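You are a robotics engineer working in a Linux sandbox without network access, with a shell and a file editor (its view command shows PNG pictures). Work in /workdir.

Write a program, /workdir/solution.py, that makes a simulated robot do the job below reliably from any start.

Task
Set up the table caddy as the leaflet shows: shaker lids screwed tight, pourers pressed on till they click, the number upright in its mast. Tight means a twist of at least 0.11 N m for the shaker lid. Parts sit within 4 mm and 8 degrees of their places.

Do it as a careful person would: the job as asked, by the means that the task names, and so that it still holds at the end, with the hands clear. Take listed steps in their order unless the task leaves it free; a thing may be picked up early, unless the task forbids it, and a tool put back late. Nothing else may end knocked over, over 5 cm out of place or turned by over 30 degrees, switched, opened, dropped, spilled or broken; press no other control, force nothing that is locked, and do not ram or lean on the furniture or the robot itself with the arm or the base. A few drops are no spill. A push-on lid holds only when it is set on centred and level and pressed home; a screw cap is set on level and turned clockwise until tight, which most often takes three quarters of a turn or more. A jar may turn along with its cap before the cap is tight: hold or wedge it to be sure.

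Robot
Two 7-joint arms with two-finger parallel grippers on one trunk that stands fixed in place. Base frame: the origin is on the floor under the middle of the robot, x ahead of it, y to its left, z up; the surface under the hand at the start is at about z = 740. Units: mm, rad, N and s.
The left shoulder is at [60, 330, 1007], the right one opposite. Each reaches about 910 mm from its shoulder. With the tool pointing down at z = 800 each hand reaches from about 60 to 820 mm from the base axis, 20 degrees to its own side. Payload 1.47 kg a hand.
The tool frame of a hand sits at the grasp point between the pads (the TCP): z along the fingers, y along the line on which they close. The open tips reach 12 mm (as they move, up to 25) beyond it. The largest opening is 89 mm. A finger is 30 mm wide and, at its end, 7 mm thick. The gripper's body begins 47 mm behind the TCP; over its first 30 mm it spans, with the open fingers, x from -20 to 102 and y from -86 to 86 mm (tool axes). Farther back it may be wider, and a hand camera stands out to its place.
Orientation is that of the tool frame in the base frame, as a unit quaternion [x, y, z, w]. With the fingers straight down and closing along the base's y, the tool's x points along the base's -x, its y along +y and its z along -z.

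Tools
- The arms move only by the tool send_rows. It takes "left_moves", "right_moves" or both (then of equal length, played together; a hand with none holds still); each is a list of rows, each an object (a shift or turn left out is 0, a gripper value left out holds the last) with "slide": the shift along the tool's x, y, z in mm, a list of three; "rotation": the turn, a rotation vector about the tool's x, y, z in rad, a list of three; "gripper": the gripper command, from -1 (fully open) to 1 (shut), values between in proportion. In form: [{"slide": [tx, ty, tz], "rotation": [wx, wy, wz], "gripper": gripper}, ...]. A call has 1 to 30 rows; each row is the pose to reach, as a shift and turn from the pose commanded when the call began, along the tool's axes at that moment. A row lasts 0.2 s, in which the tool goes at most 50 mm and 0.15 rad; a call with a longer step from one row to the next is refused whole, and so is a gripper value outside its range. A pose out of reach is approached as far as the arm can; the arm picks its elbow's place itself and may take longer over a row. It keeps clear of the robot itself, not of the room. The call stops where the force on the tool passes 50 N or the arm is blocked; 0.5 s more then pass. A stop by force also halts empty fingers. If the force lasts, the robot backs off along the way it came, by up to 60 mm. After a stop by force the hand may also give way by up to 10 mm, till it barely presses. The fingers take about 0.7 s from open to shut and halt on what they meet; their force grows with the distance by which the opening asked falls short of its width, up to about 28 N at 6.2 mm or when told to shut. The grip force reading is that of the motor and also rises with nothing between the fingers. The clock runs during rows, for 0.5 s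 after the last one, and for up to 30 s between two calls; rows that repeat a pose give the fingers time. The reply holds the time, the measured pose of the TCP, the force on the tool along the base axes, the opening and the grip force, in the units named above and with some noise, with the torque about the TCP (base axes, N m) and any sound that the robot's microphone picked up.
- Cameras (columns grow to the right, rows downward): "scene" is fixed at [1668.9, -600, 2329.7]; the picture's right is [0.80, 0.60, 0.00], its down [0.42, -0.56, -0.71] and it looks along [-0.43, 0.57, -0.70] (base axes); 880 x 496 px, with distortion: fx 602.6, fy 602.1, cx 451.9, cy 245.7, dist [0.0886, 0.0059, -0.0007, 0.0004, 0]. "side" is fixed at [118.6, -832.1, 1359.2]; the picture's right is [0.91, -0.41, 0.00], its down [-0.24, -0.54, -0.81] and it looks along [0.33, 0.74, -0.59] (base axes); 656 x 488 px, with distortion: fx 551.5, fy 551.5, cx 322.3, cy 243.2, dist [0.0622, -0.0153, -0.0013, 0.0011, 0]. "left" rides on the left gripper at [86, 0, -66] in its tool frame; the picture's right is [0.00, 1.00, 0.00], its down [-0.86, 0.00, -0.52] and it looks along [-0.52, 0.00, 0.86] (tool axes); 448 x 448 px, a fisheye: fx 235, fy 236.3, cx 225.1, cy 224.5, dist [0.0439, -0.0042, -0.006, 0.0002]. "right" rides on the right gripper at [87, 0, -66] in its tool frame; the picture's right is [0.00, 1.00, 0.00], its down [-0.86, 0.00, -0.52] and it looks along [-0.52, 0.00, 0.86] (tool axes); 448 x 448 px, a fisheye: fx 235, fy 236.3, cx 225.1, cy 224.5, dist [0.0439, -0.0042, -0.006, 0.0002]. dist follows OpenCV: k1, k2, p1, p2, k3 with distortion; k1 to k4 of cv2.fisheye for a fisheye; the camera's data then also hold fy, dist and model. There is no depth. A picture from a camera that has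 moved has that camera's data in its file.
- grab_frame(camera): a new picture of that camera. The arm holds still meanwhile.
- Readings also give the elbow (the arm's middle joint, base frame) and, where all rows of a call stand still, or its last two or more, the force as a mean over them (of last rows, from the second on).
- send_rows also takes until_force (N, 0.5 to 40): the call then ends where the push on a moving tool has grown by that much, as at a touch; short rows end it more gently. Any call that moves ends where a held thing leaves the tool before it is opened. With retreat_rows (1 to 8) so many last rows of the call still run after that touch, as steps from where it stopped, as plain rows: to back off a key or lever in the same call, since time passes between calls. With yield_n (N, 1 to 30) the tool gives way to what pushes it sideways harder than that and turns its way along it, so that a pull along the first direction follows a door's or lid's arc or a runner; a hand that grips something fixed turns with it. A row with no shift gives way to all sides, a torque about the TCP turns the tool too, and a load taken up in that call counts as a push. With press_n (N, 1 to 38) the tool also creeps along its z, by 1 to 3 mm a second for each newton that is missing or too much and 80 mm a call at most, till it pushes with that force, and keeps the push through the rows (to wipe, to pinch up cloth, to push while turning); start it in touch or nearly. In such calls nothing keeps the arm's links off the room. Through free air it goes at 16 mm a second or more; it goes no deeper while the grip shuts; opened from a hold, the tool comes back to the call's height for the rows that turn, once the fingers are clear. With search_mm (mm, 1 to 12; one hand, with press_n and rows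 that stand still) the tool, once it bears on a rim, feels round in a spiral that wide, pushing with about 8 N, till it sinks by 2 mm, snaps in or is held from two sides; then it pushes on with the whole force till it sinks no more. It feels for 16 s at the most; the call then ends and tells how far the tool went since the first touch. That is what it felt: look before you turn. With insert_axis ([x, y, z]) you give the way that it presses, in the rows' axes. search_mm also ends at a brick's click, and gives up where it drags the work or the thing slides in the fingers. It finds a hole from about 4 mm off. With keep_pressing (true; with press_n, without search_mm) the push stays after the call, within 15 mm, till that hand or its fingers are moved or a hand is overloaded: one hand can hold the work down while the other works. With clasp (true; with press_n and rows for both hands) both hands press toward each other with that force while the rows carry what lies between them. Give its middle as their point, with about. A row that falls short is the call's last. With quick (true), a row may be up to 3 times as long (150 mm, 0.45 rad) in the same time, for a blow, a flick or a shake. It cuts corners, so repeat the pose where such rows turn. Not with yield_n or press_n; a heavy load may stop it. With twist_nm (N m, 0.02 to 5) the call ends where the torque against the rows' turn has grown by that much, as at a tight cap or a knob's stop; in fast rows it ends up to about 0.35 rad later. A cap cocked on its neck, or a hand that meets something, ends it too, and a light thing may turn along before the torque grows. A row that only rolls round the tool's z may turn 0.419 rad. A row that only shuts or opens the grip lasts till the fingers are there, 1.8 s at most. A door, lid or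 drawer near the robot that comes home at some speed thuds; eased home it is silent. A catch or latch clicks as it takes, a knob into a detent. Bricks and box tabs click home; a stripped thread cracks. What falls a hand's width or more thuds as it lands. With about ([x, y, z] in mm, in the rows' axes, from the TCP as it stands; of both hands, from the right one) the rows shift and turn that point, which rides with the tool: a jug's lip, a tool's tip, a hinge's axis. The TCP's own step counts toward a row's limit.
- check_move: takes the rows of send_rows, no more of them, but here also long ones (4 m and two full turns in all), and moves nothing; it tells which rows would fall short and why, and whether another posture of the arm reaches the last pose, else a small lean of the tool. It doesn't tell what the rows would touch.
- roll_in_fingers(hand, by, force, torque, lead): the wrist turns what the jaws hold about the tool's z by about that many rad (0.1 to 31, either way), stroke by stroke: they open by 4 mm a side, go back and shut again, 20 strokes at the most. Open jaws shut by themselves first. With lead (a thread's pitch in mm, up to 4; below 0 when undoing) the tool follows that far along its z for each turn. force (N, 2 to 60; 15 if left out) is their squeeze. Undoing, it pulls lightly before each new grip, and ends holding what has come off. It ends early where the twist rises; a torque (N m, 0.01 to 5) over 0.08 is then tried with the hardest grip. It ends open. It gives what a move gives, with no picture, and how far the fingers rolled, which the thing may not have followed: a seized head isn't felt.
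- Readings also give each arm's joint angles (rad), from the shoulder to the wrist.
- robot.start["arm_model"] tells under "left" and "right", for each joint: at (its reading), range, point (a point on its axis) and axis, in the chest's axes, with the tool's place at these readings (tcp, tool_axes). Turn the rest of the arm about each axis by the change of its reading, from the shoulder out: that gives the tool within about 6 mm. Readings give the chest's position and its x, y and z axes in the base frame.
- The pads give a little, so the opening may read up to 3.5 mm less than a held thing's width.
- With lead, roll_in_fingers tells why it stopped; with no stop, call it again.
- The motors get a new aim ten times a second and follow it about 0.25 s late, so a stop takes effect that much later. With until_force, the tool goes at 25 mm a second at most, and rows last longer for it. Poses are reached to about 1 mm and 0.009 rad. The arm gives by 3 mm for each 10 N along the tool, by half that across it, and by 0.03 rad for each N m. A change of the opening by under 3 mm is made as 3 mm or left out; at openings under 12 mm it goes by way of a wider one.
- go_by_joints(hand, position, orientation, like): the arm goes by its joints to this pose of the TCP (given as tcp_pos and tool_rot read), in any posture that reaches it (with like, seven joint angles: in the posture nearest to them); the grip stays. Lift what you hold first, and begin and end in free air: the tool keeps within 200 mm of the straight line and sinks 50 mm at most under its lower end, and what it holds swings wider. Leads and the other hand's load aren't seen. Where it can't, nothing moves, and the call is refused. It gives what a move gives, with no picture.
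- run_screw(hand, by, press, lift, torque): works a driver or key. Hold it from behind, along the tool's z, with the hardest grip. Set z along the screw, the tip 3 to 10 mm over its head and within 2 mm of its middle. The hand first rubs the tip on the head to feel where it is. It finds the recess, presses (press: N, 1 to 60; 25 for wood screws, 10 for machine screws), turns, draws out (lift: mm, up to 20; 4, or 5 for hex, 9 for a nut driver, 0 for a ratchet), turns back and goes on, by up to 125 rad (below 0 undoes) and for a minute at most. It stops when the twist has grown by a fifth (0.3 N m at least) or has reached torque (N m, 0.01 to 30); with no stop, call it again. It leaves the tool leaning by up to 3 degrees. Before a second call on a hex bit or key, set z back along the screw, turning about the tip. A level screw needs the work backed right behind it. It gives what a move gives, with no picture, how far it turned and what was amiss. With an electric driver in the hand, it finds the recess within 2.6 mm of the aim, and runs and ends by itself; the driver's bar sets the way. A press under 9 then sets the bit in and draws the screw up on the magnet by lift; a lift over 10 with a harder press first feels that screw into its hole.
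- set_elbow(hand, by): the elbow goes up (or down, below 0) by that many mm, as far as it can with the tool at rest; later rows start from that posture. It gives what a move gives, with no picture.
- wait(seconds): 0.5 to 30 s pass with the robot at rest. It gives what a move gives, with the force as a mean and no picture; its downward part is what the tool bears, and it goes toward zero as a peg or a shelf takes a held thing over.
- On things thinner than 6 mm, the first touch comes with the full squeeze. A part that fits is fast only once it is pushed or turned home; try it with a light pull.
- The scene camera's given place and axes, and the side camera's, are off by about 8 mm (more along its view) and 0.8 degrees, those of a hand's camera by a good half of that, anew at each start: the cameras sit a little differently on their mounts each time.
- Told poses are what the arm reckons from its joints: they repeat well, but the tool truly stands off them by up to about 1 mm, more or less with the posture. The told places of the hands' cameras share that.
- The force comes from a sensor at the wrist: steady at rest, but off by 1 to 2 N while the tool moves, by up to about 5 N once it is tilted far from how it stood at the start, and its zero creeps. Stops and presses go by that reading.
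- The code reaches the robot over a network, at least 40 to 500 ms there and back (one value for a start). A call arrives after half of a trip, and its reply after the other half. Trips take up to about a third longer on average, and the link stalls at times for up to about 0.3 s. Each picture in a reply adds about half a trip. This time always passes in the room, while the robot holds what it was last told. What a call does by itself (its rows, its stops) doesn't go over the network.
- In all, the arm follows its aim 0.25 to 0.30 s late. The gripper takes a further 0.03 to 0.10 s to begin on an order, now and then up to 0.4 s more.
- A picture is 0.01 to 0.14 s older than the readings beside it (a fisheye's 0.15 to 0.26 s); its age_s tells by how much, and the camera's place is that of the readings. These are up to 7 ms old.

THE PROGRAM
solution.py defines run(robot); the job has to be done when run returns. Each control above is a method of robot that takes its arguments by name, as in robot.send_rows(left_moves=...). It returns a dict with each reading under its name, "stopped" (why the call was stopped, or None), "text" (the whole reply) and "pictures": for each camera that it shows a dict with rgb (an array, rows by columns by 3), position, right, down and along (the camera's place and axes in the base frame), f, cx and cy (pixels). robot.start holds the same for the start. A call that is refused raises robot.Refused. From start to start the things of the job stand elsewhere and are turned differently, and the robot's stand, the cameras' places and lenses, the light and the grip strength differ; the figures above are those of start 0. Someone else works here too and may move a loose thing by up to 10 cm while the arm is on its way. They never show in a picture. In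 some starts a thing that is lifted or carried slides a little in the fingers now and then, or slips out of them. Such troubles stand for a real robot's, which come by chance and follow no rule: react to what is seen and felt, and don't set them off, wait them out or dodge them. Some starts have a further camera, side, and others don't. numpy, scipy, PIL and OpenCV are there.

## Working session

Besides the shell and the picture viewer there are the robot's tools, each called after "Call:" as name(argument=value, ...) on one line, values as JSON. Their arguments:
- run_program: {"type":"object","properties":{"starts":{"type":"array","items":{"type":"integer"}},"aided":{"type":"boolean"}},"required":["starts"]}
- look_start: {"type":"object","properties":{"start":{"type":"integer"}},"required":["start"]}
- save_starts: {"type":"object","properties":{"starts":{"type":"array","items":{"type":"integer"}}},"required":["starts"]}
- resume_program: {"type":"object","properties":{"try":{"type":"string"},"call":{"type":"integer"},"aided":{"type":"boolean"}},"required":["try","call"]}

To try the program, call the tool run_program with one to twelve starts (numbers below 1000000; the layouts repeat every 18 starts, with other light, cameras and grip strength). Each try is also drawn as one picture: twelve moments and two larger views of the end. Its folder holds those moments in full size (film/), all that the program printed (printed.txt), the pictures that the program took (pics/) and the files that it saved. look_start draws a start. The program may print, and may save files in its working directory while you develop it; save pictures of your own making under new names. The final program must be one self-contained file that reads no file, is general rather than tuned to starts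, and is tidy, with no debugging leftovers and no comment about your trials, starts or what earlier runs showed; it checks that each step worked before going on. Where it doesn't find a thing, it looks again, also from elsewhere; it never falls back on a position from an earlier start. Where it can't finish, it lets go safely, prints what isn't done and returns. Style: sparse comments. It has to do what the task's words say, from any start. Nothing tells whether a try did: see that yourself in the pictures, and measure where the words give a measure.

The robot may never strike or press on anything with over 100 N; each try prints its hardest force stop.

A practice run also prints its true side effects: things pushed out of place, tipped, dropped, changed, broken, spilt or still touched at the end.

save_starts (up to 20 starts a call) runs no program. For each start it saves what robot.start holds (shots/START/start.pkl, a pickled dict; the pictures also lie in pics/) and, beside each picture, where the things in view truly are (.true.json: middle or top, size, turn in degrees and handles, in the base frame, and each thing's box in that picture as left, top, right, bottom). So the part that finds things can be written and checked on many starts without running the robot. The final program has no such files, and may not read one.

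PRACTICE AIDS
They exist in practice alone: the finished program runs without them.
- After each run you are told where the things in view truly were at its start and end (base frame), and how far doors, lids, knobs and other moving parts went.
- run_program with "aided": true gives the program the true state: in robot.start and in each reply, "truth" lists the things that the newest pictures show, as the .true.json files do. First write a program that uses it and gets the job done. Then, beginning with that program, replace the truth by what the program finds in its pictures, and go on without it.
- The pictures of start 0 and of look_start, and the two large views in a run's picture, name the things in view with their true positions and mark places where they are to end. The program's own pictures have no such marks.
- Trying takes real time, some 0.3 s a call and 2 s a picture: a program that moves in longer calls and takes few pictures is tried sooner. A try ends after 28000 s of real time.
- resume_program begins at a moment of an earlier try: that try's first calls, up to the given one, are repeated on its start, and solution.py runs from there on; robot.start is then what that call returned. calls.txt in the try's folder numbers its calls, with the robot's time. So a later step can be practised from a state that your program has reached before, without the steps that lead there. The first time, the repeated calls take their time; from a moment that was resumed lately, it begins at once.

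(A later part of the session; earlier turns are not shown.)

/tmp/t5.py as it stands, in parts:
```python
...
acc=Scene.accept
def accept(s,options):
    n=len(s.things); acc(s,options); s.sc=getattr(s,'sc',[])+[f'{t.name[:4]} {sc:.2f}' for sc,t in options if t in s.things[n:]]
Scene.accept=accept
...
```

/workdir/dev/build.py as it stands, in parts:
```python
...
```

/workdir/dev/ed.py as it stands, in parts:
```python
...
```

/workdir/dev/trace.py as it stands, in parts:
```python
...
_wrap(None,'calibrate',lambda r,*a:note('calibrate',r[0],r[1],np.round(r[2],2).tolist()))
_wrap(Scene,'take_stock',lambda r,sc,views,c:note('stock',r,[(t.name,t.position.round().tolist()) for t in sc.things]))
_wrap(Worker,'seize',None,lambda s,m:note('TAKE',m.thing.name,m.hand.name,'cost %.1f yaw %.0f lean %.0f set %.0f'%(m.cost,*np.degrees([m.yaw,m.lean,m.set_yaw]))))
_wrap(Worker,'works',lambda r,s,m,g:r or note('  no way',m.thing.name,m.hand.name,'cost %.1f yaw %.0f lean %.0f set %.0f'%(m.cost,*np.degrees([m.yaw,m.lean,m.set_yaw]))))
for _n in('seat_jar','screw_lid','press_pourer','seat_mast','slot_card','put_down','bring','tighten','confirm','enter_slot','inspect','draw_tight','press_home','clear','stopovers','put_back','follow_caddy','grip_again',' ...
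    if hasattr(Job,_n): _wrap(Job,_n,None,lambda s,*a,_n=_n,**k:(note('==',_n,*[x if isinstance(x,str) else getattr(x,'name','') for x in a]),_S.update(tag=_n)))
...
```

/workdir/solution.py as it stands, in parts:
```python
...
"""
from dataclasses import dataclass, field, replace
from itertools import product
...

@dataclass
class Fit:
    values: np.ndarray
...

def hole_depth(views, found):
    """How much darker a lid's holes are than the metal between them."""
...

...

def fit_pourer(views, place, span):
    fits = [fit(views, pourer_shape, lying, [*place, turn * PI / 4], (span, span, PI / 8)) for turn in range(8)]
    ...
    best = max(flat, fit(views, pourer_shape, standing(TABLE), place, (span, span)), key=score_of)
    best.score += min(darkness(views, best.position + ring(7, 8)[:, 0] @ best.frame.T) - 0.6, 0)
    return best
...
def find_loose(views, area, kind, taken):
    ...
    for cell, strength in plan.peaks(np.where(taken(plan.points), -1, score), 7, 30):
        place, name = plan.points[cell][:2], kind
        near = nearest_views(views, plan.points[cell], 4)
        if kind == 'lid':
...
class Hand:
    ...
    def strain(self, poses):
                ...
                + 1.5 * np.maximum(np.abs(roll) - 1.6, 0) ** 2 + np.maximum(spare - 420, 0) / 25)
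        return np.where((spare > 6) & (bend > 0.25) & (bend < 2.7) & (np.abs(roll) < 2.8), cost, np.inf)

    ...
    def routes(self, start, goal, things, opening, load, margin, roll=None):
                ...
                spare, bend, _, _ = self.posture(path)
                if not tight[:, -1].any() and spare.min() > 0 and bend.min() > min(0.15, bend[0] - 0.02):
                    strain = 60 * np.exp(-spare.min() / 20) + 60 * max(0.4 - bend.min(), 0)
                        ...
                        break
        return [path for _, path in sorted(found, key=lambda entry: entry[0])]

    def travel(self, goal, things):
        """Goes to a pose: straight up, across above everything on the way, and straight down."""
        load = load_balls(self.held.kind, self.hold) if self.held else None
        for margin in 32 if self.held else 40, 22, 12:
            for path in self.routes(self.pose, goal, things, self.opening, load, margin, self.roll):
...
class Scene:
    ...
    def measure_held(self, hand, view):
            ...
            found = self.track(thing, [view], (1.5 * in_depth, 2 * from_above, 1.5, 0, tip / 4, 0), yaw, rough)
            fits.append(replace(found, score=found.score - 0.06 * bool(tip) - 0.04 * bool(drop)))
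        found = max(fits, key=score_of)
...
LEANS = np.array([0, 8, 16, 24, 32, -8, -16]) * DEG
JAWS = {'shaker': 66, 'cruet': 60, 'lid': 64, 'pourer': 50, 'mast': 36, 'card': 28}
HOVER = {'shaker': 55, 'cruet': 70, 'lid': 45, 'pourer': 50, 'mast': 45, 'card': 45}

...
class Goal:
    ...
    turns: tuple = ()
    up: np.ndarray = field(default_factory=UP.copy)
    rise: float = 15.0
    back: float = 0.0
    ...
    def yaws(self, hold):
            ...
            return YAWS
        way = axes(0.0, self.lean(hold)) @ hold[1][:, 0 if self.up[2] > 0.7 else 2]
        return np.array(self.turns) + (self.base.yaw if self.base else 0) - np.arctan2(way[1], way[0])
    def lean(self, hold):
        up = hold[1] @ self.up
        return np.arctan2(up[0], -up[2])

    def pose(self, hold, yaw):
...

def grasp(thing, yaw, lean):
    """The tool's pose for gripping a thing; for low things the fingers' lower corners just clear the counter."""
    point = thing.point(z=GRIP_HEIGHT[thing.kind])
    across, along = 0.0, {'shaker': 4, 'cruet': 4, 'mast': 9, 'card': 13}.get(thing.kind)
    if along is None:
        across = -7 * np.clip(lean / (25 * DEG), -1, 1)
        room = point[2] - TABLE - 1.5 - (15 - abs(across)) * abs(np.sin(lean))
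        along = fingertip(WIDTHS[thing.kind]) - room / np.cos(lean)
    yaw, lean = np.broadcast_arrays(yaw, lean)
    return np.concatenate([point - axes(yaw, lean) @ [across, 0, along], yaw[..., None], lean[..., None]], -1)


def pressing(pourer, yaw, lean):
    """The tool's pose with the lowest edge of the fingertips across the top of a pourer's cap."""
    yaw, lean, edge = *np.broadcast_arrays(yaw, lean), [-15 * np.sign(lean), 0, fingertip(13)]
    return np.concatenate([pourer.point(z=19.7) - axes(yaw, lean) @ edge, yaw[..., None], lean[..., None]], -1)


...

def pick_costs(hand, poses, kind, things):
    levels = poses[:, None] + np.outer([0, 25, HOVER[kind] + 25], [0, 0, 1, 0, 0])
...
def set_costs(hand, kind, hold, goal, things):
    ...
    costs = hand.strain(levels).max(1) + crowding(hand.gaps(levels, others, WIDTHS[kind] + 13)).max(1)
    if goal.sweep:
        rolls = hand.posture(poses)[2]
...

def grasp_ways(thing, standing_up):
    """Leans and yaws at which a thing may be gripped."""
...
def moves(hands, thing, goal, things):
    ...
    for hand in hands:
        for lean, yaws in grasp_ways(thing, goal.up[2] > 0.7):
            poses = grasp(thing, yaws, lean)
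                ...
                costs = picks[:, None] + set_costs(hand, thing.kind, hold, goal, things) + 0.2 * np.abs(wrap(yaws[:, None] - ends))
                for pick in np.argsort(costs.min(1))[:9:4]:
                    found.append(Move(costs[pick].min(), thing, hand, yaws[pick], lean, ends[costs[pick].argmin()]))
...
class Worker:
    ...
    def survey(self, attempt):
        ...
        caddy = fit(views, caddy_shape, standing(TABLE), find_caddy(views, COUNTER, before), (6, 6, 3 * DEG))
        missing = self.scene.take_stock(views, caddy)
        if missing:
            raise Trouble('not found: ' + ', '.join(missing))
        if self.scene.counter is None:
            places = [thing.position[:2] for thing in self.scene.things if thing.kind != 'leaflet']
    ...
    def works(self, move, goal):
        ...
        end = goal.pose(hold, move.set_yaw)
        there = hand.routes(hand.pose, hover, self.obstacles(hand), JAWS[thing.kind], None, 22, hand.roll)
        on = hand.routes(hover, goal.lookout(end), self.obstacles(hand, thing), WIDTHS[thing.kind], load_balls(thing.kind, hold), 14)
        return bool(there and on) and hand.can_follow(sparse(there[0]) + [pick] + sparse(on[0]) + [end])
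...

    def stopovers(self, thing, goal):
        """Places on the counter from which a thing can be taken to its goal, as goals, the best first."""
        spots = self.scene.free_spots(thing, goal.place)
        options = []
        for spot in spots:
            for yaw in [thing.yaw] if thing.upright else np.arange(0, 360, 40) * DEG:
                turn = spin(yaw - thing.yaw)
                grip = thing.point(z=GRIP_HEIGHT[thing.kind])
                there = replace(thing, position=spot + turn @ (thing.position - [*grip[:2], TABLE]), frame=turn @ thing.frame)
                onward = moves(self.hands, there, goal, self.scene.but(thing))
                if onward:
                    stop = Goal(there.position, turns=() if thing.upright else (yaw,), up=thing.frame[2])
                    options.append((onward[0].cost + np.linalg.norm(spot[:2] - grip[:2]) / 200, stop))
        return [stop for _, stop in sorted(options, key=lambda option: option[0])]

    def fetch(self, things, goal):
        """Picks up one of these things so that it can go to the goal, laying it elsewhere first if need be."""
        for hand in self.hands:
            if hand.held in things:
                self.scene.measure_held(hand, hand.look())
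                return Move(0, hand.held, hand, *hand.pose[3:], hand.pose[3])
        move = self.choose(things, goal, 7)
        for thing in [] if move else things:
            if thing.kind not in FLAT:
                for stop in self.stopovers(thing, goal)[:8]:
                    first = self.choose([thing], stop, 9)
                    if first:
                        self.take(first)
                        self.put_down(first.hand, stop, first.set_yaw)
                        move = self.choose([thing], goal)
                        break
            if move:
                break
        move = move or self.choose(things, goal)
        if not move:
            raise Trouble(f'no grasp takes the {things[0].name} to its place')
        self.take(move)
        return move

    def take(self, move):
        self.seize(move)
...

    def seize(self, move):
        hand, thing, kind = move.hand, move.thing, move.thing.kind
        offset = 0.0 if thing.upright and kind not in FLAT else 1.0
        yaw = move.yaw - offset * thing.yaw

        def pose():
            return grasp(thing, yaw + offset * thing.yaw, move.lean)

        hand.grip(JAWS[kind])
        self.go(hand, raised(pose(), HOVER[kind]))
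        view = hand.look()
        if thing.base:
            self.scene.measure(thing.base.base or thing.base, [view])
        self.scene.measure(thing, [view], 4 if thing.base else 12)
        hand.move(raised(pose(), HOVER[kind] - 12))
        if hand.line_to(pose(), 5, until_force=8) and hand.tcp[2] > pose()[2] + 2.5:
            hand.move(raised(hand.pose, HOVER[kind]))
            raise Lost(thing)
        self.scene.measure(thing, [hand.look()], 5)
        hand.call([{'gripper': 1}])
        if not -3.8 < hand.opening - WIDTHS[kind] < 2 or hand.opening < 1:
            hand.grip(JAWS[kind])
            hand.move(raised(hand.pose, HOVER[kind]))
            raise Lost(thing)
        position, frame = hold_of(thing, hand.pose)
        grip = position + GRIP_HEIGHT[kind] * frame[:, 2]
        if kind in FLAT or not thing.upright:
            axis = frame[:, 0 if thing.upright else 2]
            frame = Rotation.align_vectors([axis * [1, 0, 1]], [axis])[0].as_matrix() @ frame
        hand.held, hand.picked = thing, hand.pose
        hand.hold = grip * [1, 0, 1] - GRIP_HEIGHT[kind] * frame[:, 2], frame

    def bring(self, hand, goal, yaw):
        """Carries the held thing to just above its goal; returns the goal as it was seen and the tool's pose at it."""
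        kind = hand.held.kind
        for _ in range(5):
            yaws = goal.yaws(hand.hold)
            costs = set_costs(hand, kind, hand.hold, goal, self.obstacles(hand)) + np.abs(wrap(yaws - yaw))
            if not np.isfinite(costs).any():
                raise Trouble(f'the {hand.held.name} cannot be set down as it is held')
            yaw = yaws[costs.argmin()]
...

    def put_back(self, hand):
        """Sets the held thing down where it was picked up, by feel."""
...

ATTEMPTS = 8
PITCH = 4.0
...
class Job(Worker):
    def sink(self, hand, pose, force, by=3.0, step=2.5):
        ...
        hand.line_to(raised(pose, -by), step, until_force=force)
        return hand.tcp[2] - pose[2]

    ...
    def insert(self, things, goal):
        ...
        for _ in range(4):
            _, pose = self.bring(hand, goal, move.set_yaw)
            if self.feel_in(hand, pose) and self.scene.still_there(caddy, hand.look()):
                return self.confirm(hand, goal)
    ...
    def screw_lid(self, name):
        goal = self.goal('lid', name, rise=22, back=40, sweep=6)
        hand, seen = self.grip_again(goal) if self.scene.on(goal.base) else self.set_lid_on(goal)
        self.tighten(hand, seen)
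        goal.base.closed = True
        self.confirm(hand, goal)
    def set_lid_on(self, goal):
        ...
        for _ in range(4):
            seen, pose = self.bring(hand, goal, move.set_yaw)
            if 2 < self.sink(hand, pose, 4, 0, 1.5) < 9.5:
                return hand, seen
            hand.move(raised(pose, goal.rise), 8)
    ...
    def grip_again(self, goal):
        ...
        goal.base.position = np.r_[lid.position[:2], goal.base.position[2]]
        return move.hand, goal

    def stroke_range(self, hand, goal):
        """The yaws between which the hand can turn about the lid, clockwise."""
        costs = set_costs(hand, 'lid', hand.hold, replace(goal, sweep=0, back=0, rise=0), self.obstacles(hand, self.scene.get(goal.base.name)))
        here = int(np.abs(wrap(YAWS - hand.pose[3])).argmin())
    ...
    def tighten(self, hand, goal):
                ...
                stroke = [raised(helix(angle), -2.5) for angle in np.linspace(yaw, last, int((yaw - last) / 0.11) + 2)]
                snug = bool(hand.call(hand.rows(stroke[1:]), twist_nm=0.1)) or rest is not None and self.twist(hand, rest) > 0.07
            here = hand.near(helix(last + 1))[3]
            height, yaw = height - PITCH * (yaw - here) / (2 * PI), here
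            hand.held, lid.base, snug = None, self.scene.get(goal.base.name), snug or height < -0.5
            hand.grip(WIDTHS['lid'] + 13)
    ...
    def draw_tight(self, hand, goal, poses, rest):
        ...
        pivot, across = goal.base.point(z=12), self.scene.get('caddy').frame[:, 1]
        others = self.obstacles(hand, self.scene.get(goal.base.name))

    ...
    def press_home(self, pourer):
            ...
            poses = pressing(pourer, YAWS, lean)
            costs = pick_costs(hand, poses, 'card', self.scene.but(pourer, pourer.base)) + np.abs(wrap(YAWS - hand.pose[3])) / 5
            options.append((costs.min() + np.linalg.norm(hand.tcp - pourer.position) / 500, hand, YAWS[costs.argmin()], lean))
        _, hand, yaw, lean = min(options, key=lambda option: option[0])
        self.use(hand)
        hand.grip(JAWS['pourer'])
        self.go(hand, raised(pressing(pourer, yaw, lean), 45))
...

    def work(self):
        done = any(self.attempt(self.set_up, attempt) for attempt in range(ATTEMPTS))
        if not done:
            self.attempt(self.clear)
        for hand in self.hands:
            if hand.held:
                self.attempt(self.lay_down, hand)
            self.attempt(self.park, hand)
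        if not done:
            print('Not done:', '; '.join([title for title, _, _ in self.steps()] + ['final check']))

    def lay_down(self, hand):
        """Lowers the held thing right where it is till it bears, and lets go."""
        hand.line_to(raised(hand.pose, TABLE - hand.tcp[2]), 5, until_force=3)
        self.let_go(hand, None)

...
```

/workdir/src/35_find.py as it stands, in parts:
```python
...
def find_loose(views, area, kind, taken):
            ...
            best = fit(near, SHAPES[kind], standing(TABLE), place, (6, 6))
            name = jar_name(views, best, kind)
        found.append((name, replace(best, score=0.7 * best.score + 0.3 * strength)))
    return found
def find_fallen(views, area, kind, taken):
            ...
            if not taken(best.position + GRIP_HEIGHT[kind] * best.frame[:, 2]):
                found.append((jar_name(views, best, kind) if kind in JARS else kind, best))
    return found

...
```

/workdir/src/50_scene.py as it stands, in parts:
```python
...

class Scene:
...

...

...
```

View /workdir/v/a.png

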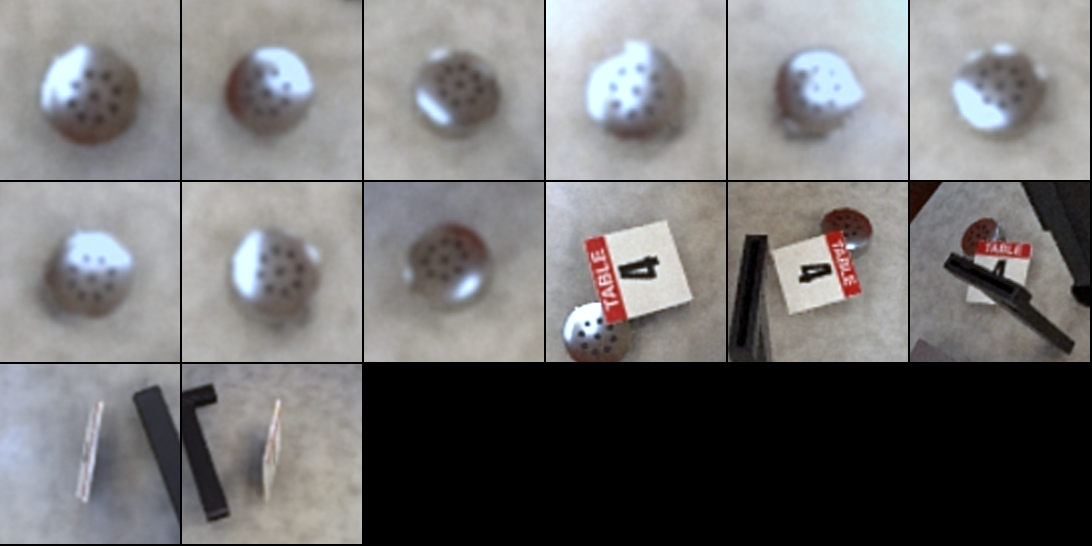

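```bash
cd /workdir/dev && cat > /tmp/t10.py <<'E'
from t2 import *
def hd2(views,f):
    holes=np.array([(*h,18.3) for h in LID_HOLES]); around=holes+4.2*heading(np.arange(6)*PI/3)[:,None]; d=[]
    for v in views:
        c,free=v.colours(f.position+np.vstack([holes[None],around])@f.frame.T); s=np.log(c.mean(2)+.1)
        d+=list((np.minimum(s[1:4]+s[4:7],9).min(0)/2-s[0])[free.all(0)])
    return np.median(d)
for k in sys.argv[1:]:
    vs,T=getset(k) if k in SETS else survey(int(k)); o=k
    for t in named(T,'shaker lid'):
        if t['centre'][2]>760: continue
        near=nearest_views(vs,t['centre'],4); f=fit_lid(near[:3],standing(TABLE),t['centre'][:2],(4,4)); g=fit(near,cup_shape,resting('lid',180),t['centre'][:2],(4,4))
        o+=' | %d up %.2f h %.2f h2 %.2f inv %.2f'%(t['tilt'],f.score,hole_depth(near[:3],f),hd2(near[:3],f),g.score)
    print(o,flush=True)
E
PYTHONPATH=.:/tmp:$PYTHONPATH python3 /tmp/t10.py a c 0 1 2 3 4 7 9 10 13 15 16
```

```text
a | 180 up 0.14 h -0.04 h2 -0.02 inv 0.46 | 180 up 0.12 h -0.04 h2 -0.02 inv 0.51 | 0 up 0.66 h 0.28 h2 0.36 inv 0.44
c | 180 up 0.11 h -0.04 h2 -0.02 inv 0.48 | 180 up 0.08 h -0.08 h2 -0.03 inv 0.53 | 180 up 0.11 h -0.10 h2 -0.05 inv 0.55
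0 | 0 up 0.77 h 0.52 h2 0.61 inv 0.48 | 0 up 0.76 h 0.53 h2 0.58 inv 0.45 | 0 up 0.74 h 0.36 h2 0.49 inv 0.45
1 | 0 up 0.49 h 0.17 h2 0.22 inv 0.51 | 0 up 0.76 h 0.52 h2 0.74 inv 0.50 | 0 up 0.80 h 0.42 h2 0.59 inv 0.57
2 | 0 up 0.51 h 0.20 h2 0.32 inv 0.38 | 0 up 0.47 h 0.15 h2 0.32 inv 0.44 | 0 up 0.64 h 0.25 h2 0.30 inv 0.41
3 | 0 up 0.57 h 0.16 h2 0.38 inv 0.57 | 0 up 0.67 h 0.27 h2 0.38 inv 0.45 | 0 up 0.78 h 0.34 h2 0.43 inv 0.58
4 | 0 up 0.75 h 0.30 h2 0.41 inv 0.47 | 0 up 0.75 h 0.38 h2 0.48 inv 0.54 | 0 up 0.76 h 0.40 h2 0.43 inv 0.55
7 | 0 up 0.79 h 0.37 h2 0.47 inv 0.49 | 0 up 0.73 h 0.33 h2 0.40 inv 0.57 | 0 up 0.80 h 0.47 h2 0.54 inv 0.61
9 | 0 up 0.66 h 0.23 h2 0.40 inv 0.50 | 0 up 0.74 h 0.38 h2 0.49 inv 0.48 | 0 up 0.75 h 0.41 h2 0.46 inv 0.48
10 | 0 up 0.36 h 0.07 h2 0.15 inv 0.44 | 0 up 0.26 h 0.05 h2 0.13 inv 0.39 | 0 up 0.41 h 0.14 h2 0.17 inv 0.36
13 | 0 up 0.77 h 0.41 h2 0.44 inv 0.59 | 0 up 0.50 h 0.12 h2 0.20 inv 0.53 | 0 up 0.66 h 0.33 h2 0.43 inv 0.46
15 | 0 up 0.72 h 0.40 h2 0.55 inv 0.44 | 0 up 0.78 h 0.39 h2 0.52 inv 0.47 | 0 up 0.81 h 0.37 h2 0.51 inv 0.60
16 | 0 up 0.71 h 0.31 h2 0.43 inv 0.55 | 0 up 0.72 h 0.27 h2 0.42 inv 0.47 | 0 up 0.77 h 0.41 h2 0.57 inv 0.60
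```

```bash
cd /workdir/dev && cat > /tmp/p4.py <<'E'
from ed import *
# ---- finding
sub(FD,'def hole_depth','def fit_pourer','''def share(views, found, points, test):
    """The share of a thing's points whose colour passes the test."""
    colours = (view.colours(found.position + points @ found.frame.T) for view in views)
    passed = np.hstack([test(colour)[free] for colour, free in colours])
    return passed.sum() / max(len(passed), 1)


def name_of(views, found, kind):
    """What a thing of this kind is by its colours; None if they do not suit it."""
    if kind in JARS:
        return jar_name(views, found, kind)
    near = nearest_views(views, found.position)
    if kind == 'mast' and share(near, found, line((0, 0, 10), (0, 0, 135))[:, 0], black) < 0.5:
        return None
    if kind == 'card' and share(near, found, line((-26, 0, 55), (26, 0, 55))[:, 0], lambda c: redness(c) > 0.2) < 0.2:
        return None
    return kind


def hole_depth(views, found):
    """How much darker a lid's holes are than the metal on both sides of them."""
    holes = np.array([(*hole, 18.3) for hole in LID_HOLES])
    around = holes + 4.2 * heading(np.arange(6) * PI / 3)[:, None]
    depths = []
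    for view in views:
        colour, free = view.colours(found.position + np.vstack([holes[None], around]) @ found.frame.T)
        shade = np.log(colour.mean(2) + 0.1)
        depths += list(((shade[1:4] + shade[4:]).min(0) / 2 - shade[0])[free.all(0)])
    return np.median(depths) if len(depths) > 5 else 0.0


def fit_lid(views, pose, start, span, hidden=None):
    """Fits a lid whose turn is the last of the values; the score includes the darkness of its holes."""
    fits = [fit(views, lid_shape, pose, [*start, turn * DEG], [*span, 8 * DEG], hidden) for turn in (-15, 0, 15)]
    for found in fits:
        found.score += np.clip(2 * hole_depth(views, found) - 0.2, -0.3, 0.15)
    return max(fits, key=score_of)


''')
rep(FD,"darkness(views, best.position + ring(7, 8)[:, 0] @ best.frame.T)","share(views, best, ring(7, 8)[:, 0], black)")
rep(FD,"        place, name = plan.points[cell][:2], kind\n","        place = plan.points[cell][:2]\n")
rep(FD,"            name = jar_name(views, best, kind)\n        found.append((name, replace","        found.append((name_of(views, best, kind), replace")
rep(FD,"""                found.append((jar_name(views, best, kind) if kind in JARS else kind, best))
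""","""                plainness = 0.15 if kind == 'lid' and pitch == 90 else 0.06
                found.append((name_of(views, best, kind), replace(best, score=best.score - plainness)))
""")
rep(S,"options += [(score - 0.06, thing) for score, thing in search(find_fallen, kind)]","options += search(find_fallen, kind)")
rep(S,"found.score - 0.06 * bool(tip)","found.score - 0.1 * bool(tip)")
# ---- hand
rep(H,"(spare > 6) & (bend > 0.25)","(spare > 6) & (spare < 480) & (bend > 0.25)")
sub(H,"                if not tight[:, -1].any()","        return [path for","""                if (not tight[:, -1].any() and spare.min() > 0 and spare.max() < max(480, spare[0] + 5)
                        and bend.min() > min(0.15, bend[0] - 0.02)):
                    strain = 60 * np.exp(-spare.min() / 20) + 60 * max(0.4 - bend.min(), 0) + max(spare.max() - 420, 0)
                    found.append((path[:, 2].mean() + 0.25 * pull + 20 * level + strain, path))
                    if path[:, 2].max() < max(start[2], goal[2]) + 60 and strain < 14:
                        break
""")
rep(H,"    def travel(self, goal, things):","""    def raise_elbow(self):
        wrist, forearm, _ = self.posture(self.pose)[3]
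        if self.reading('elbow')[2] < wrist[2] + 5 * (forearm - wrist)[2] - 100:
            self.reply = self.robot.set_elbow(hand=self.name, by=250)
            self.aim = self.tcp, self.tool

    def travel(self, goal, things):""")
rep(H,"        load = load_balls(self.held.kind, self.hold) if self.held else None\n","        self.raise_elbow()\n        load = load_balls(self.held.kind, self.hold) if self.held else None\n")
# ---- planning
rep(P,"JAWS = {'shaker': 66, 'cruet': 60, 'lid': 64, 'pourer': 50, 'mast': 36, 'card': 28}\n","")
rep(P,"    up: np.ndarray = field(default_factory=UP.copy)\n","    pitch: int = 0\n")
rep(B,"dataclass, field, replace","dataclass, replace")
rep(P,"hold[1][:, 0 if self.up[2] > 0.7 else 2]","hold[1][:, 2 if self.pitch else 0]")
rep(P,"""        up = hold[1] @ self.up
        return np.arctan2(up[0], -up[2])
""","""        upright = np.arctan2(hold[1][0, 2], -hold[1][2, 2])
        return wrap(upright + PI / 2, PI) if self.pitch else upright
""")
sub(P,"def grasp(thing","def pressing",'''def grasp(thing, yaw, lean):
    """The tool's pose for gripping a thing; for low things the fingers' lower corners just clear the counter."""
    point = thing.point(z=GRIP_HEIGHT[thing.kind])
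    across, along = 0.0, {'shaker': 4, 'cruet': 4, 'mast': 9, 'card': 13}.get(thing.kind)
    if along is None or thing.pitch:
        pitch, slant = thing.pitch, lean
        if thing.kind == 'lid' and thing.lying:
            pitch, slant = 0, lean - np.copysign(PI / 2, lean)
        height = RESTS[thing.kind][pitch] + GRIP_HEIGHT[thing.kind] * np.cos(pitch * DEG)
        across = -7 * np.clip(slant / (25 * DEG), -1, 1)
        room = height - min(1.5, height / 3) - (15 - abs(across)) * abs(np.sin(slant))
        along = max(fingertip(thing.width) - room / np.cos(slant), 4)
    yaw, lean = np.broadcast_arrays(yaw, lean)
    return np.concatenate([point - axes(yaw, lean) @ [across, 0, along], yaw[..., None], lean[..., None]], -1)


''')
sub(P,"def pick_costs","    if goal.sweep:",'''def pick_costs(hand, poses, opening, hover, things):
    levels = poses[:, None] + np.outer([0, 25, hover + 25], [0, 0, 1, 0, 0])
    return hand.strain(levels).max(1) + crowding(hand.gaps(levels, things, opening)).max(1)


def set_costs(hand, width, hold, goal, things):
    """Cost of each of the goal's yaws; with a sweep, of turning on clockwise from it by so many steps."""
    poses = goal.pose(hold, goal.yaws(hold))
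    levels = np.stack([poses, raised(poses, 25), raised(poses, goal.rise + 25), goal.lookout(poses)], 1)
    others = [thing for thing in things if thing is not goal.base or thing.kind in ('caddy', 'holder')]
    costs = hand.strain(levels).max(1) + crowding(hand.gaps(levels, others, width + 13)).max(1)
''')
sub(P,"def grasp_ways","@dataclass\nclass Move",'''def grasp_ways(thing, goal):
    """Leans and yaws at which a thing may be gripped.  A quarter turn is made by leaning one way, then the other;
    of the things that lie, only a pourer goes straight to its seat."""
    turn = thing.pitch - goal.pitch
    if turn > 90 or turn and goal.base and thing.kind != 'pourer':
        return []
    on_end = not thing.lying and thing.kind not in FLAT
    if turn == 90:
        ways = [(lean * DEG, PI * (lean > 0)) for lean in (48, 55, 62, -28, -35)]
    else:
        ways = product(LEANS, [0]) if on_end else product(np.r_[LEANS, -24 * DEG], (0, PI))
    return [(lean, YAWS if on_end else np.array([thing.yaw + side])) for lean, side in ways]


''')
sub(P,"        for lean, yaws in grasp_ways","                for pick in",'''        for lean, yaws in grasp_ways(thing, goal):
            poses = grasp(thing, yaws, lean)
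            picks = pick_costs(hand, poses, thing.jaws, HOVER[thing.kind], things)
            picks += abs(lean) * (1 if thing.pitch or thing.kind == 'pourer' else 3) + 2 * (lean < -25 * DEG)
            if np.isfinite(picks).any():
                hold = hold_of(thing, poses[0])
                ends = goal.yaws(hold)
                costs = picks[:, None] + set_costs(hand, thing.width, hold, goal, things)
                costs += 0.2 * np.abs(wrap(yaws[:, None] - ends))
''')
# ---- moves
rep(M,"""        missing = self.scene.take_stock(views, caddy)
        if missing:
            raise Trouble('not found: ' + ', '.join(missing))
""","""        self.scene.take_stock(views, caddy)
        if self.scene.lacking():
            raise Trouble('not found: ' + ', '.join(self.scene.lacking()))
""")
rep(M,"JAWS[thing.kind], None, 22","thing.jaws, None, 22")
rep(M,"WIDTHS[thing.kind], load_balls","thing.width, load_balls")
sub(M,"    def stopovers","    def take(",'''    def stopovers(self, thing, goal):
        """Places on the counter from which a thing can be taken to its goal, as goals, the best first."""
        pitch = 90 if thing.pitch and (thing.kind == 'pourer' or not goal.base) else 0
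        yaws = np.arange(0, 360, 40) * DEG if pitch or thing.kind in FLAT else [0.0]
        others, options = self.scene.but(thing), []
        for spot, yaw in product(self.scene.free_spots(thing, goal.place), yaws):
            there = Thing(thing.name, thing.kind, *resting(thing.kind, pitch)(np.r_[spot[:2], yaw]))
            onward = moves(self.hands, there, goal, others)
            if onward and min(other.distance(there.position) for other in others) > 30:
                stop = Goal(there.position, turns=(yaw,) * (len(yaws) > 1), pitch=pitch)
                options.append((onward[0].cost + np.linalg.norm((spot - thing.position)[:2]) / 200, stop))
        return [stop for _, stop in sorted(options, key=lambda option: option[0])]

    def restage(self, thing, goal):
        """Lays a thing where it can be taken to the goal or, failing that, to such a place; returns whether it did."""
        stops = self.stopovers(thing, goal)[:16] if thing.pitch or thing.kind not in FLAT else []
        for stop in stops:
            move = self.choose([thing], stop, 9)
            if move:
                self.take(move)
                self.put_down(move.hand, stop, move.set_yaw)
                return True
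        return bool(thing.pitch and stops and not stops[0].pitch) and self.restage(thing, stops[0])

    def fetch(self, things, goal):
        """Picks up one of these things so that it can go to the goal, laying it elsewhere first if need be."""
        for hand in self.hands:
            if hand.held in things:
                self.scene.measure_held(hand, hand.look())
                return Move(0, hand.held, hand, *hand.pose[3:], hand.pose[3])
        move = self.choose(things, goal, 7)
        for _ in range(3):
            if not move:
                any(self.restage(thing, goal) for thing in sorted(things, key=lambda thing: thing.pitch))
                move = self.choose(things, goal)
        if not move:
            raise Trouble(f'no grasp takes the {things[0].name} to its place')
        self.take(move)
        return move

''')
sub(M,"    def seize(","    def put_back",'''    def seize(self, move):
        hand, thing, kind = move.hand, move.thing, move.thing.kind
        directed = thing.lying or kind in FLAT
        yaw = move.yaw - directed * thing.yaw

        def pose():
            return grasp(thing, yaw + directed * thing.yaw, move.lean)

        hand.grip(thing.jaws)
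        self.go(hand, raised(pose(), HOVER[kind]))
        view = hand.look()
        if thing.base:
            self.scene.measure(thing.base.base or thing.base, [view])
        self.scene.measure(thing, [view], 4 if thing.base else 12)
        hand.move(raised(pose(), HOVER[kind] - 12))
        try:
            if hand.line_to(pose(), 5, until_force=8) and hand.tcp[2] > pose()[2] + 2.5:
                raise Lost(thing)
            self.scene.measure(thing, [hand.look()], 5, lenient=True)
            hand.call([{'gripper': 1}])
            if not -3.8 < hand.opening - thing.width < 2 or hand.opening < 1:
                raise Lost(thing)
        except Lost:
            hand.grip(thing.jaws)
            hand.move(raised(hand.pose, HOVER[kind]))
            raise
        position, frame = hold_of(thing, hand.pose)
        grip = position + GRIP_HEIGHT[kind] * frame[:, 2]
        if directed:
            axis = frame[:, 2 if thing.lying else 0]
            frame = Rotation.align_vectors([axis * [1, 0, 1]], [axis])[0].as_matrix() @ frame
        hand.held, hand.picked = thing, hand.pose
        hand.hold = grip * [1, 0, 1] - GRIP_HEIGHT[kind] * frame[:, 2], frame

    def bring(self, hand, goal, yaw):
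        """Carries the held thing to just above its seat; returns the tool's pose at the seat."""
        caddy = self.scene.get('caddy')
        for _ in range(5):
            yaws = goal.yaws(hand.hold)
            costs = set_costs(hand, hand.opening, hand.hold, goal, self.obstacles(hand)) + np.abs(wrap(yaws - yaw))
            if not np.isfinite(costs).any():
                raise Trouble(f'the {hand.held.name} cannot be set down as it is held')
            yaw = yaws[costs.argmin()]
            planned = goal.pose(hand.hold, yaw)
            self.go(hand, goal.lookout(planned))
            view = hand.look()
            self.scene.measure_held(hand, view)
            if not self.scene.still_there(caddy, view):
                self.follow_caddy(hand)
                continue
            if goal.base is not caddy:
                self.scene.measure(goal.base, [view], 5)
            yaws = goal.yaws(hand.hold)
            pose = goal.pose(hand.hold, yaws[np.abs(wrap(yaws - yaw)).argmin()])
            if np.linalg.norm(pose[:3] - planned[:3]) < 8:
                hand.move(raised(pose, goal.rise), 15)
                return pose
        raise Trouble(f'the place for the {hand.held.name} does not keep still')

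    def let_go(self, hand, base):
        thing, hand.held = hand.held, None
        thing.base = base
        hand.follow([hand.pose])
        hand.grip(min(hand.opening + 14, OPEN))
        hand.move(raised(hand.pose, HOVER[thing.kind]), 15)
        return thing

    def put_down(self, hand, goal, yaw):
        pose = goal.pose(hand.hold, yaw)
        self.go(hand, raised(pose, 30))
        hand.line_to(raised(pose, -4), 2.5, until_force=3)
        thing = self.let_go(hand, None)
        grip = thing.point(z=GRIP_HEIGHT[thing.kind])
        thing.position, thing.frame = resting(thing.kind, goal.pitch)(np.r_[grip[:2], thing.yaw])

''')
# ---- job
rep(J,"            _, pose = self.bring(hand, goal, move.set_yaw)\n","            pose = self.bring(hand, goal, move.set_yaw)\n")
rep(J,"""        hand, seen = self.grip_again(goal) if self.scene.on(goal.base) else self.set_lid_on(goal)
        self.tighten(hand, seen)
""","""        hand = self.grip_again(goal) if self.scene.on(goal.base) else self.set_lid_on(goal)
        self.tighten(hand, goal)
""")
rep(J,"""            seen, pose = self.bring(hand, goal, move.set_yaw)
            if 2 <""","""            pose = self.bring(hand, goal, move.set_yaw)
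            if 2 <""")
rep(J,"return hand, seen","return hand")
rep(J,"return move.hand, goal","return move.hand")
rep(J,"set_costs(hand, 'lid', hand.hold, replace(goal, sweep=0, back=0, rise=0), self.obstacles(hand, self.scene.get(goal.base.name)))","set_costs(hand, hand.opening, hand.hold, replace(goal, sweep=0, back=0, rise=0), self.obstacles(hand))")
rep(J,"""                snug = bool(hand.call(hand.rows(stroke[1:]), twist_nm=0.1)) or rest is not None and self.twist(hand, rest) > 0.07
""","""                stopped = hand.call(hand.rows(stroke[1:]), twist_nm=0.1)
                down = height - PITCH * (yaw - last) / (2 * PI) < -0.5
                snug = bool(stopped) or down or rest is not None and self.twist(hand, rest) > 0.07
""")
rep(J,"hand.held, lid.base, snug = None, self.scene.get(goal.base.name), snug or height < -0.5","hand.held, lid.base = None, goal.base")
rep(J,"others = self.obstacles(hand, self.scene.get(goal.base.name))","others = self.obstacles(hand, goal.base)")
rep(J,"""            costs = pick_costs(hand, poses, 'card', self.scene.but(pourer, pourer.base)) + np.abs(wrap(YAWS - hand.pose[3])) / 5
""","""            costs = pick_costs(hand, poses, 28, 45, self.scene.but(pourer, pourer.base))
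            costs += 3 * abs(lean) + np.abs(wrap(YAWS - hand.pose[3])) / 5
""")
rep(J,"hand.grip(JAWS['pourer'])","hand.grip(pourer.jaws)")
rep(J,"""            seen, pose = self.bring(hand, goal, move.set_yaw)
            if self.enter_slot(hand, seen,""","""            pose = self.bring(hand, goal, move.set_yaw)
            if self.enter_slot(hand, goal,""")
rep(J,"ATTEMPTS = 8","ATTEMPTS = 5")
sub(J,"    def work(self):","    def lay_down",'''    def work(self):
        """Tries till all is done, or till the same step has failed too often."""
        failures, left = 0, np.inf
        while failures < ATTEMPTS and not self.attempt(self.set_up, failures):
            failures = failures + 1 if len(self.steps()) >= left else 1
            left = min(left, len(self.steps()))
        self.attempt(self.clear)
        for hand in self.hands:
            if hand.held:
                self.attempt(self.lay_down, hand)
            self.attempt(self.park, hand)
        if failures == ATTEMPTS:
            print('Not done:', '; '.join([title for title, _, _ in self.steps()] + ['final check']))

''')
rep(T,"'stopovers',","'restage',")
rep(T,"note('stock',r,","note('stock',sc.lacking(),")
rep(T,"[(t.name,t.position.round().tolist()) for t in sc.things]","' '.join(f\"{t.name}{'*' if t.base else ''}{'/%d'%t.pitch if t.pitch else ''}({t.position[0]:.0f},{t.position[1]:.0f})\" for t in sc.things)")
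E
PYTHONPATH=.:$PYTHONPATH python3 /tmp/p4.py && python3 build.py && python3 -m pyflakes ../solution.py 2>&1 | head; grep -n "JAWS\|upright\b\|\.up\b\|lying(" ../src/* | cut -c1-140; sed -i 's/e=placed(SHAPES\[f\[.kind.\]\]/e=placed(shape_of(f["kind"],Thing("",f["kind"],pos,fr).pitch)/' f.py;  (PYTHONPATH=.:/tmp:$PYTHONPATH python3 /tmp/t5.py a b c d > /tmp/o1.txt 2>&1 &) ; sleep 3; PYTHONPATH=.:/tmp:$PYTHONPATH python3 /tmp/t5.py 2 7 10 12 13 16; sleep 20; cat /tmp/o1.txt
```

```text
python3.13: No module named pyflakes
../src/30_models.py:81:    """A lid that is not upright."""
../src/30_models.py:143:# How a part can rest: the angle of its axis from the upright in degrees, and the height of its foot then.
../src/30_models.py:169:    def lying(self):
../src/60_plan.py:33:        upright = np.arctan2(hold[1][0, 2], -hold[1][2, 2])
../src/60_plan.py:34:        return wrap(upright + PI / 2, PI) if self.pitch else upright
../src/80_job.py:205:        """Dips one corner of the card into the slot, takes up the mast's play with it and swings the card upright."""
2 hold 2.3 LACK [] [] 
     herb 0.48 oil 0.42 36s
7 hold 1.5 LACK [] [] 
     herb 0.48 oil 0.39 42s
10 hold 1.5 LACK [] [] 
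     herb 0.49 oil 0.45 mast 0.44 lid 0.44 49s
12 hold 0.8 LACK [] ['card:x288/90'] 
     card 0.49 33s
13 hold 0.6 LACK [] [] 
     oil 0.41 33s
16 hold 0.7 LACK [] [] 
     herb 0.49 oil 0.39 29s
a hold 2.0 LACK ['vinegar'] chee:OK2.1/0 chil:OK0.7/0 herb:OK0.9/0 card*:OK1.3/0 lid:OK1.2/0 pour:OK2.5/116 pour:OK2.9/116 mast:OK1.0/0 lid:OK1.8/180 oil:OK1.1/0 lid:OK1.9/180 
     chee 0.60 chil 0.57 herb 0.49 card 0.59 lid 0.65 pour 0.69 pour 0.53 oil 0.44 mast 0.57 lid 0.45 lid 0.39 50s
b hold 0.7 LACK [] chil:OK1.0/0 oil:OK1.0/0 vine:OK1.1/0 lid:OK0.7/0 lid:OK1.7/0 lid:OK0.3/0 pour:OK0.2/116 pour:OK1.0/116 herb:OK1.1/90 mast:OK1.0/0 card:x11/90 chee:OK1.7/90 
     chil 0.65 oil 0.64 vine 0.56 lid 0.74 lid 0.72 lid 0.70 pour 0.84 pour 0.68 herb 0.63 chee 0.45 mast 0.62 card 0.51 44s
c hold 1.7 LACK [] pour:OK0.2/116 pour:OK1.6/116 mast:OK0.8/90 vine:OK1.4/90 herb:OK1.0/90 lid:x371/90 card:OK0.8/0 chil:OK0.6/90 lid:OK1.2/180 lid:OK0.4/180 oil:OK0.9/0 chee:OK0.2/90 
     pour 0.69 pour 0.64 oil 0.44 chil 0.49 chee 0.43 herb 0.53 vine 0.59 mast 0.69 card 0.50 lid 0.50 lid 0.48 lid 0.48 63s
d hold 1.4 LACK [] chil*:OK0.9/0 oil:OK0.5/0 vine:OK0.7/0 mast*:OK1.3/0 card*:OK0.7/0 lid:OK0.9/0 lid:OK0.2/0 lid:OK1.0/0 pour:OK0.7/90 pour:OK0.4/90 herb:OK0.3/90 chee*:OK1.2/0 
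     chil 0.49 oil 0.57 vine 0.53 mast 0.66 card 0.60 lid 0.71 lid 0.71 lid 0.66 pour 0.77 pour 0.64 chee 0.48 herb 0.61 31s
```

```bash
cd /workdir/dev && cat > /tmp/p5.py <<'E'
from ed import *
sub(S,'    def accept(self','    def free_spots','''    def accept(self, options, least):
        """Adds the best of these scored things, as far as they are lacking and their place is free."""
        for score, thing in sorted(options, key=lambda option: -option[0]):
            if score > least and thing.name in self.lacking() and thing not in self.things:
                if thing.base or not self.taken()(thing.point(z=GRIP_HEIGHT[thing.kind])):
                    self.things.append(thing)

    def take_stock(self, views, caddy):
        """Finds all things anew: first those that are plain to see, then the doubtful and, on a later look, the fallen."""
        later = bool(self.things)
        self.things = [thing for thing in self.things if thing.base or thing.kind not in PARTS]
        self.put('caddy', caddy)
        self.put('leaflet', find_leaflet(views, ((480, -400), (1000, 450))))
        self.put('holder', find_holder(views, COUNTER, self.taken(self.get('holder')), self.get('holder')))
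        for thing in sorted(self.things, key=lambda thing: -thing.position[2]):
            if thing.base and not thing.base.closed and not self.on(thing) and self.shown(thing, views) < SEATED:
                self.things.remove(thing)

        def search(finder, kind):
            return [(found.score, Thing(name, kind, found.position, found.frame))
                    for name, found in finder(views, COUNTER, kind, self.taken())]

        options = {kind: [] for kind in PARTS}
        for least, (kind, names) in product((PLAIN, LIKELY), PARTS.items()):
            wanted = set(names) & set(self.lacking())
            if wanted and least == PLAIN:
                options[kind] += [] if kind in FLAT else search(find_loose, kind)
                options[kind] += [option for name in wanted for option in self.in_seats(name, kind, views)]
            elif wanted and later and kind != 'pourer':
                options[kind] += search(find_fallen, kind)
            self.accept(options[kind], least)

''')
rep(S,"PLAIN, SEATED = 0.48, 0.3","PLAIN, LIKELY, SEATED = 0.48, 0.33, 0.3")
E
PYTHONPATH=.:$PYTHONPATH python3 /tmp/p5.py; (PYTHONPATH=.:/tmp:$PYTHONPATH python3 /tmp/t5.py a b c d > /tmp/o1.txt 2>&1 &) ; sleep 3; PYTHONPATH=.:/tmp:$PYTHONPATH python3 /tmp/t5.py 2 7 10 12 13 16 0; sleep 20; cat /tmp/o1.txt
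```

```text
Traceback (most recent call last):
  File "/tmp/t5.py", line 13, in <module>
    sc.take_stock(vs,fit(vs,caddy_shape,standing(TABLE),find_caddy(vs,COUNTER),(6,6,3*DEG)))
    ~~~~~~~~~~~~~^^^^^^^^^^^^^^^^^^^^^^^^^^^^^^^^^^^^^^^^^^^^^^^^^^^^^^^^^^^^^^^^^^^^^^^^^^^
  File "/tmp/sol.py", line 1119, in take_stock
    self.accept(options[kind], least)
    ~~~~~~~~~~~^^^^^^^^^^^^^^^^^^^^^^
TypeError: accept() takes 2 positional arguments but 3 were givenTraceback (most recent call last):
  File "/tmp/t5.py", line 13, in <module>
    sc.take_stock(vs,fit(vs,caddy_shape,standing(TABLE),find_caddy(vs,COUNTER),(6,6,3*DEG)))
    ~~~~~~~~~~~~~^^^^^^^^^^^^^^^^^^^^^^^^^^^^^^^^^^^^^^^^^^^^^^^^^^^^^^^^^^^^^^^^^^^^^^^^^^^
  File "/tmp/sol.py", line 1119, in take_stock
    self.accept(options[kind], least)
    ~~~~~~~~~~~^^^^^^^^^^^^^^^^^^^^^^
TypeError: accept() takes 2 positional arguments but 3 were given
```

```bash
cd /workdir/dev && sed -i 's/def accept(s,options):/def accept(s,options,least):/; s/acc(s,options);/acc(s,options,least);/' /tmp/t5.py && cp /tmp/t1.py sets.py && sed 's/from t1 /from sets /' /tmp/t2.py > setlib.py && sed 's/from t2 /from setlib /' /tmp/t5.py > t_stock.py && (python3 t_stock.py a b c d > /tmp/o1.txt 2>&1 &) ; sleep 3; cd /workdir/dev; python3 t_stock.py 2 7 10 12 13 16 0; sleep 25; cat /tmp/o1.txt
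```

```text
2 hold 2.3 LACK [] [] 
     herb 0.48 oil 0.42 28s
7 hold 1.5 LACK [] [] 
     herb 0.48 oil 0.39 28s
10 hold 1.5 LACK [] [] 
     herb 0.49 oil 0.45 mast 0.44 lid 0.44 28s
12 hold 0.8 LACK [] [] 
     card 0.47 26s
13 hold 0.6 LACK [] [] 
     oil 0.41 29s
16 hold 0.7 LACK [] [] 
     herb 0.49 oil 0.39 27s
0 hold 1.5 LACK [] [] 
      27s
a hold 2.0 LACK ['vinegar'] chee:OK2.1/0 chil:OK0.7/0 herb:OK0.9/0 card*:OK1.3/0 lid:OK1.2/0 pour:OK2.5/116 pour:OK2.9/116 oil:OK1.1/0 mast:OK1.0/0 lid:OK1.8/180 lid:OK1.9/180 
     chee 0.60 chil 0.57 herb 0.49 card 0.59 lid 0.65 pour 0.69 pour 0.53 oil 0.44 mast 0.57 lid 0.45 lid 0.39 48s
b hold 0.7 LACK [] chil:OK1.0/0 oil:OK1.0/0 vine:OK1.1/0 lid:OK0.7/0 lid:OK1.7/0 lid:OK0.3/0 pour:OK0.2/116 pour:OK1.0/116 herb:OK1.1/90 chee:OK1.7/90 mast:OK1.0/0 card:x11/90 
     chil 0.65 oil 0.64 vine 0.56 lid 0.74 lid 0.72 lid 0.70 pour 0.84 pour 0.68 herb 0.63 chee 0.45 mast 0.62 card 0.51 47s
c hold 1.7 LACK [] pour:OK0.2/116 pour:OK1.6/116 herb:OK1.0/90 chil:OK0.6/90 chee:OK0.2/90 vine:OK1.4/90 oil:OK0.9/0 mast:OK0.8/90 card:OK0.8/0 lid:x371/90 lid:OK1.2/180 lid:OK0.4/180 
     pour 0.69 pour 0.64 chil 0.49 chee 0.43 herb 0.53 oil 0.44 vine 0.59 mast 0.69 card 0.50 lid 0.50 lid 0.48 lid 0.48 60s
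d hold 1.4 LACK [] chil*:OK0.9/0 oil:OK0.5/0 vine:OK0.7/0 mast*:OK1.3/0 card*:OK0.7/0 lid:OK0.9/0 lid:OK0.2/0 lid:OK1.0/0 pour:OK0.7/90 pour:OK0.4/90 herb:OK0.3/90 chee*:OK1.2/0 
     chil 0.49 oil 0.57 vine 0.53 mast 0.66 card 0.60 lid 0.71 lid 0.71 lid 0.66 pour 0.77 pour 0.64 chee 0.48 herb 0.61 29s
```

```bash
cd /workdir/dev && cat > /tmp/t11.py <<'E'
from setlib import *
vs,T=getset('c'); sc=base(vs); F=sorted(find_fallen(vs,COUNTER,'lid',sc.taken()),key=lambda e:-e[1].score)
ims=[]
for n,f in F[:6]:
    near=nearest_views(vs,f.position,4); print(f.position,'%.2f seen %.2f'%(f.score,f.seen),err(T,n,'lid',f)); ims.append(drawn(near[0],cup_shape,f.position,f.frame,80,2))
mont(ims,6)
E
PYTHONPATH=.:$PYTHONPATH python3 /tmp/t11.py
```

```text
Traceback (most recent call last):
  File "/tmp/t11.py", line 2, in <module>
    vs,T=getset('c'); sc=base(vs); F=sorted(find_fallen(vs,COUNTER,'lid',sc.taken()),key=lambda e:-e[1].score)
                         ~~~~^^^^
  File "/workdir/dev/setlib.py", line 9, in base
    sc=Scene(); sc.put('caddy',fit(vs,caddy_shape,standing(TABLE),find_caddy(vs,COUNTER),(6,6,3*DEG))); sc.put('leaflet',find_leaflet(vs,((480,-400),(1000,450)))); sc.put('holder',find_holder(vs,COUNTER)); return sc
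                                                                                                                                                                                    ~~~~~~~~~~~^^^^^^^^^^^^
TypeError: find_holder() missing 1 required positional argument: 'taken'
```

View /workdir/v/a.png

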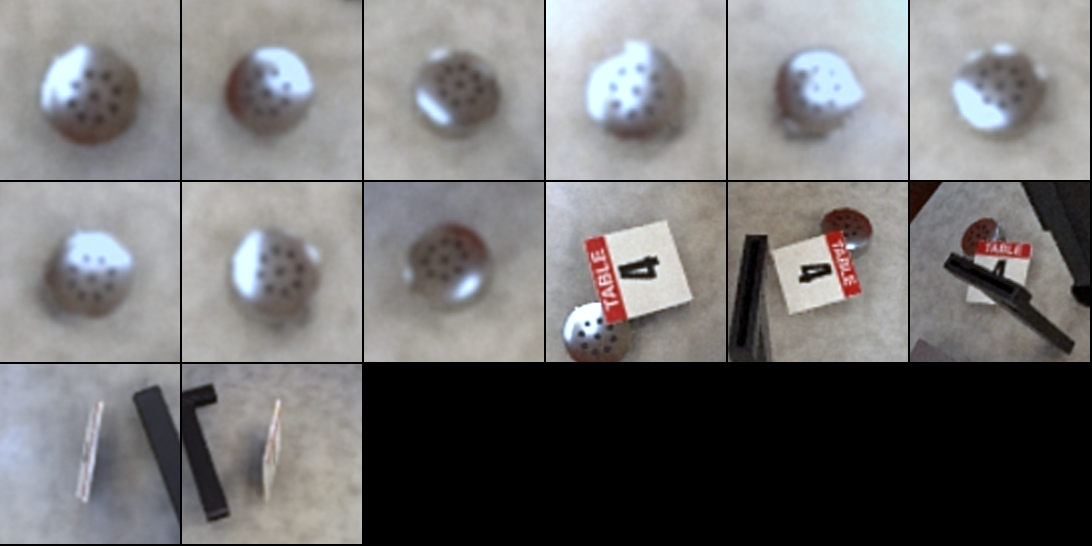

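```bash
cd /workdir/dev && sed -i 's/find_holder(vs,COUNTER))/find_holder(vs,COUNTER,sc.taken()))/' setlib.py && sed -i 's/^mont.*//' /tmp/t11.py && PYTHONPATH=.:$PYTHONPATH python3 /tmp/t11.py
```

```text
[ 357.77 -554.12  763.5 ] 0.50 seen 0.92 x371/90
[ 722.05 -459.83  758.3 ] 0.48 seen 4.00 OK1.2/180
[ 732.81 -126.95  758.3 ] 0.48 seen 3.82 OK0.4/180
[ 557.18 -142.94  758.3 ] 0.42 seen 4.00 OK1.3/180
[742.47 229.23 758.3 ] 0.29 seen 3.48 x356/180
[573.84 143.86 758.3 ] 0.26 seen 4.00 x286/180
```

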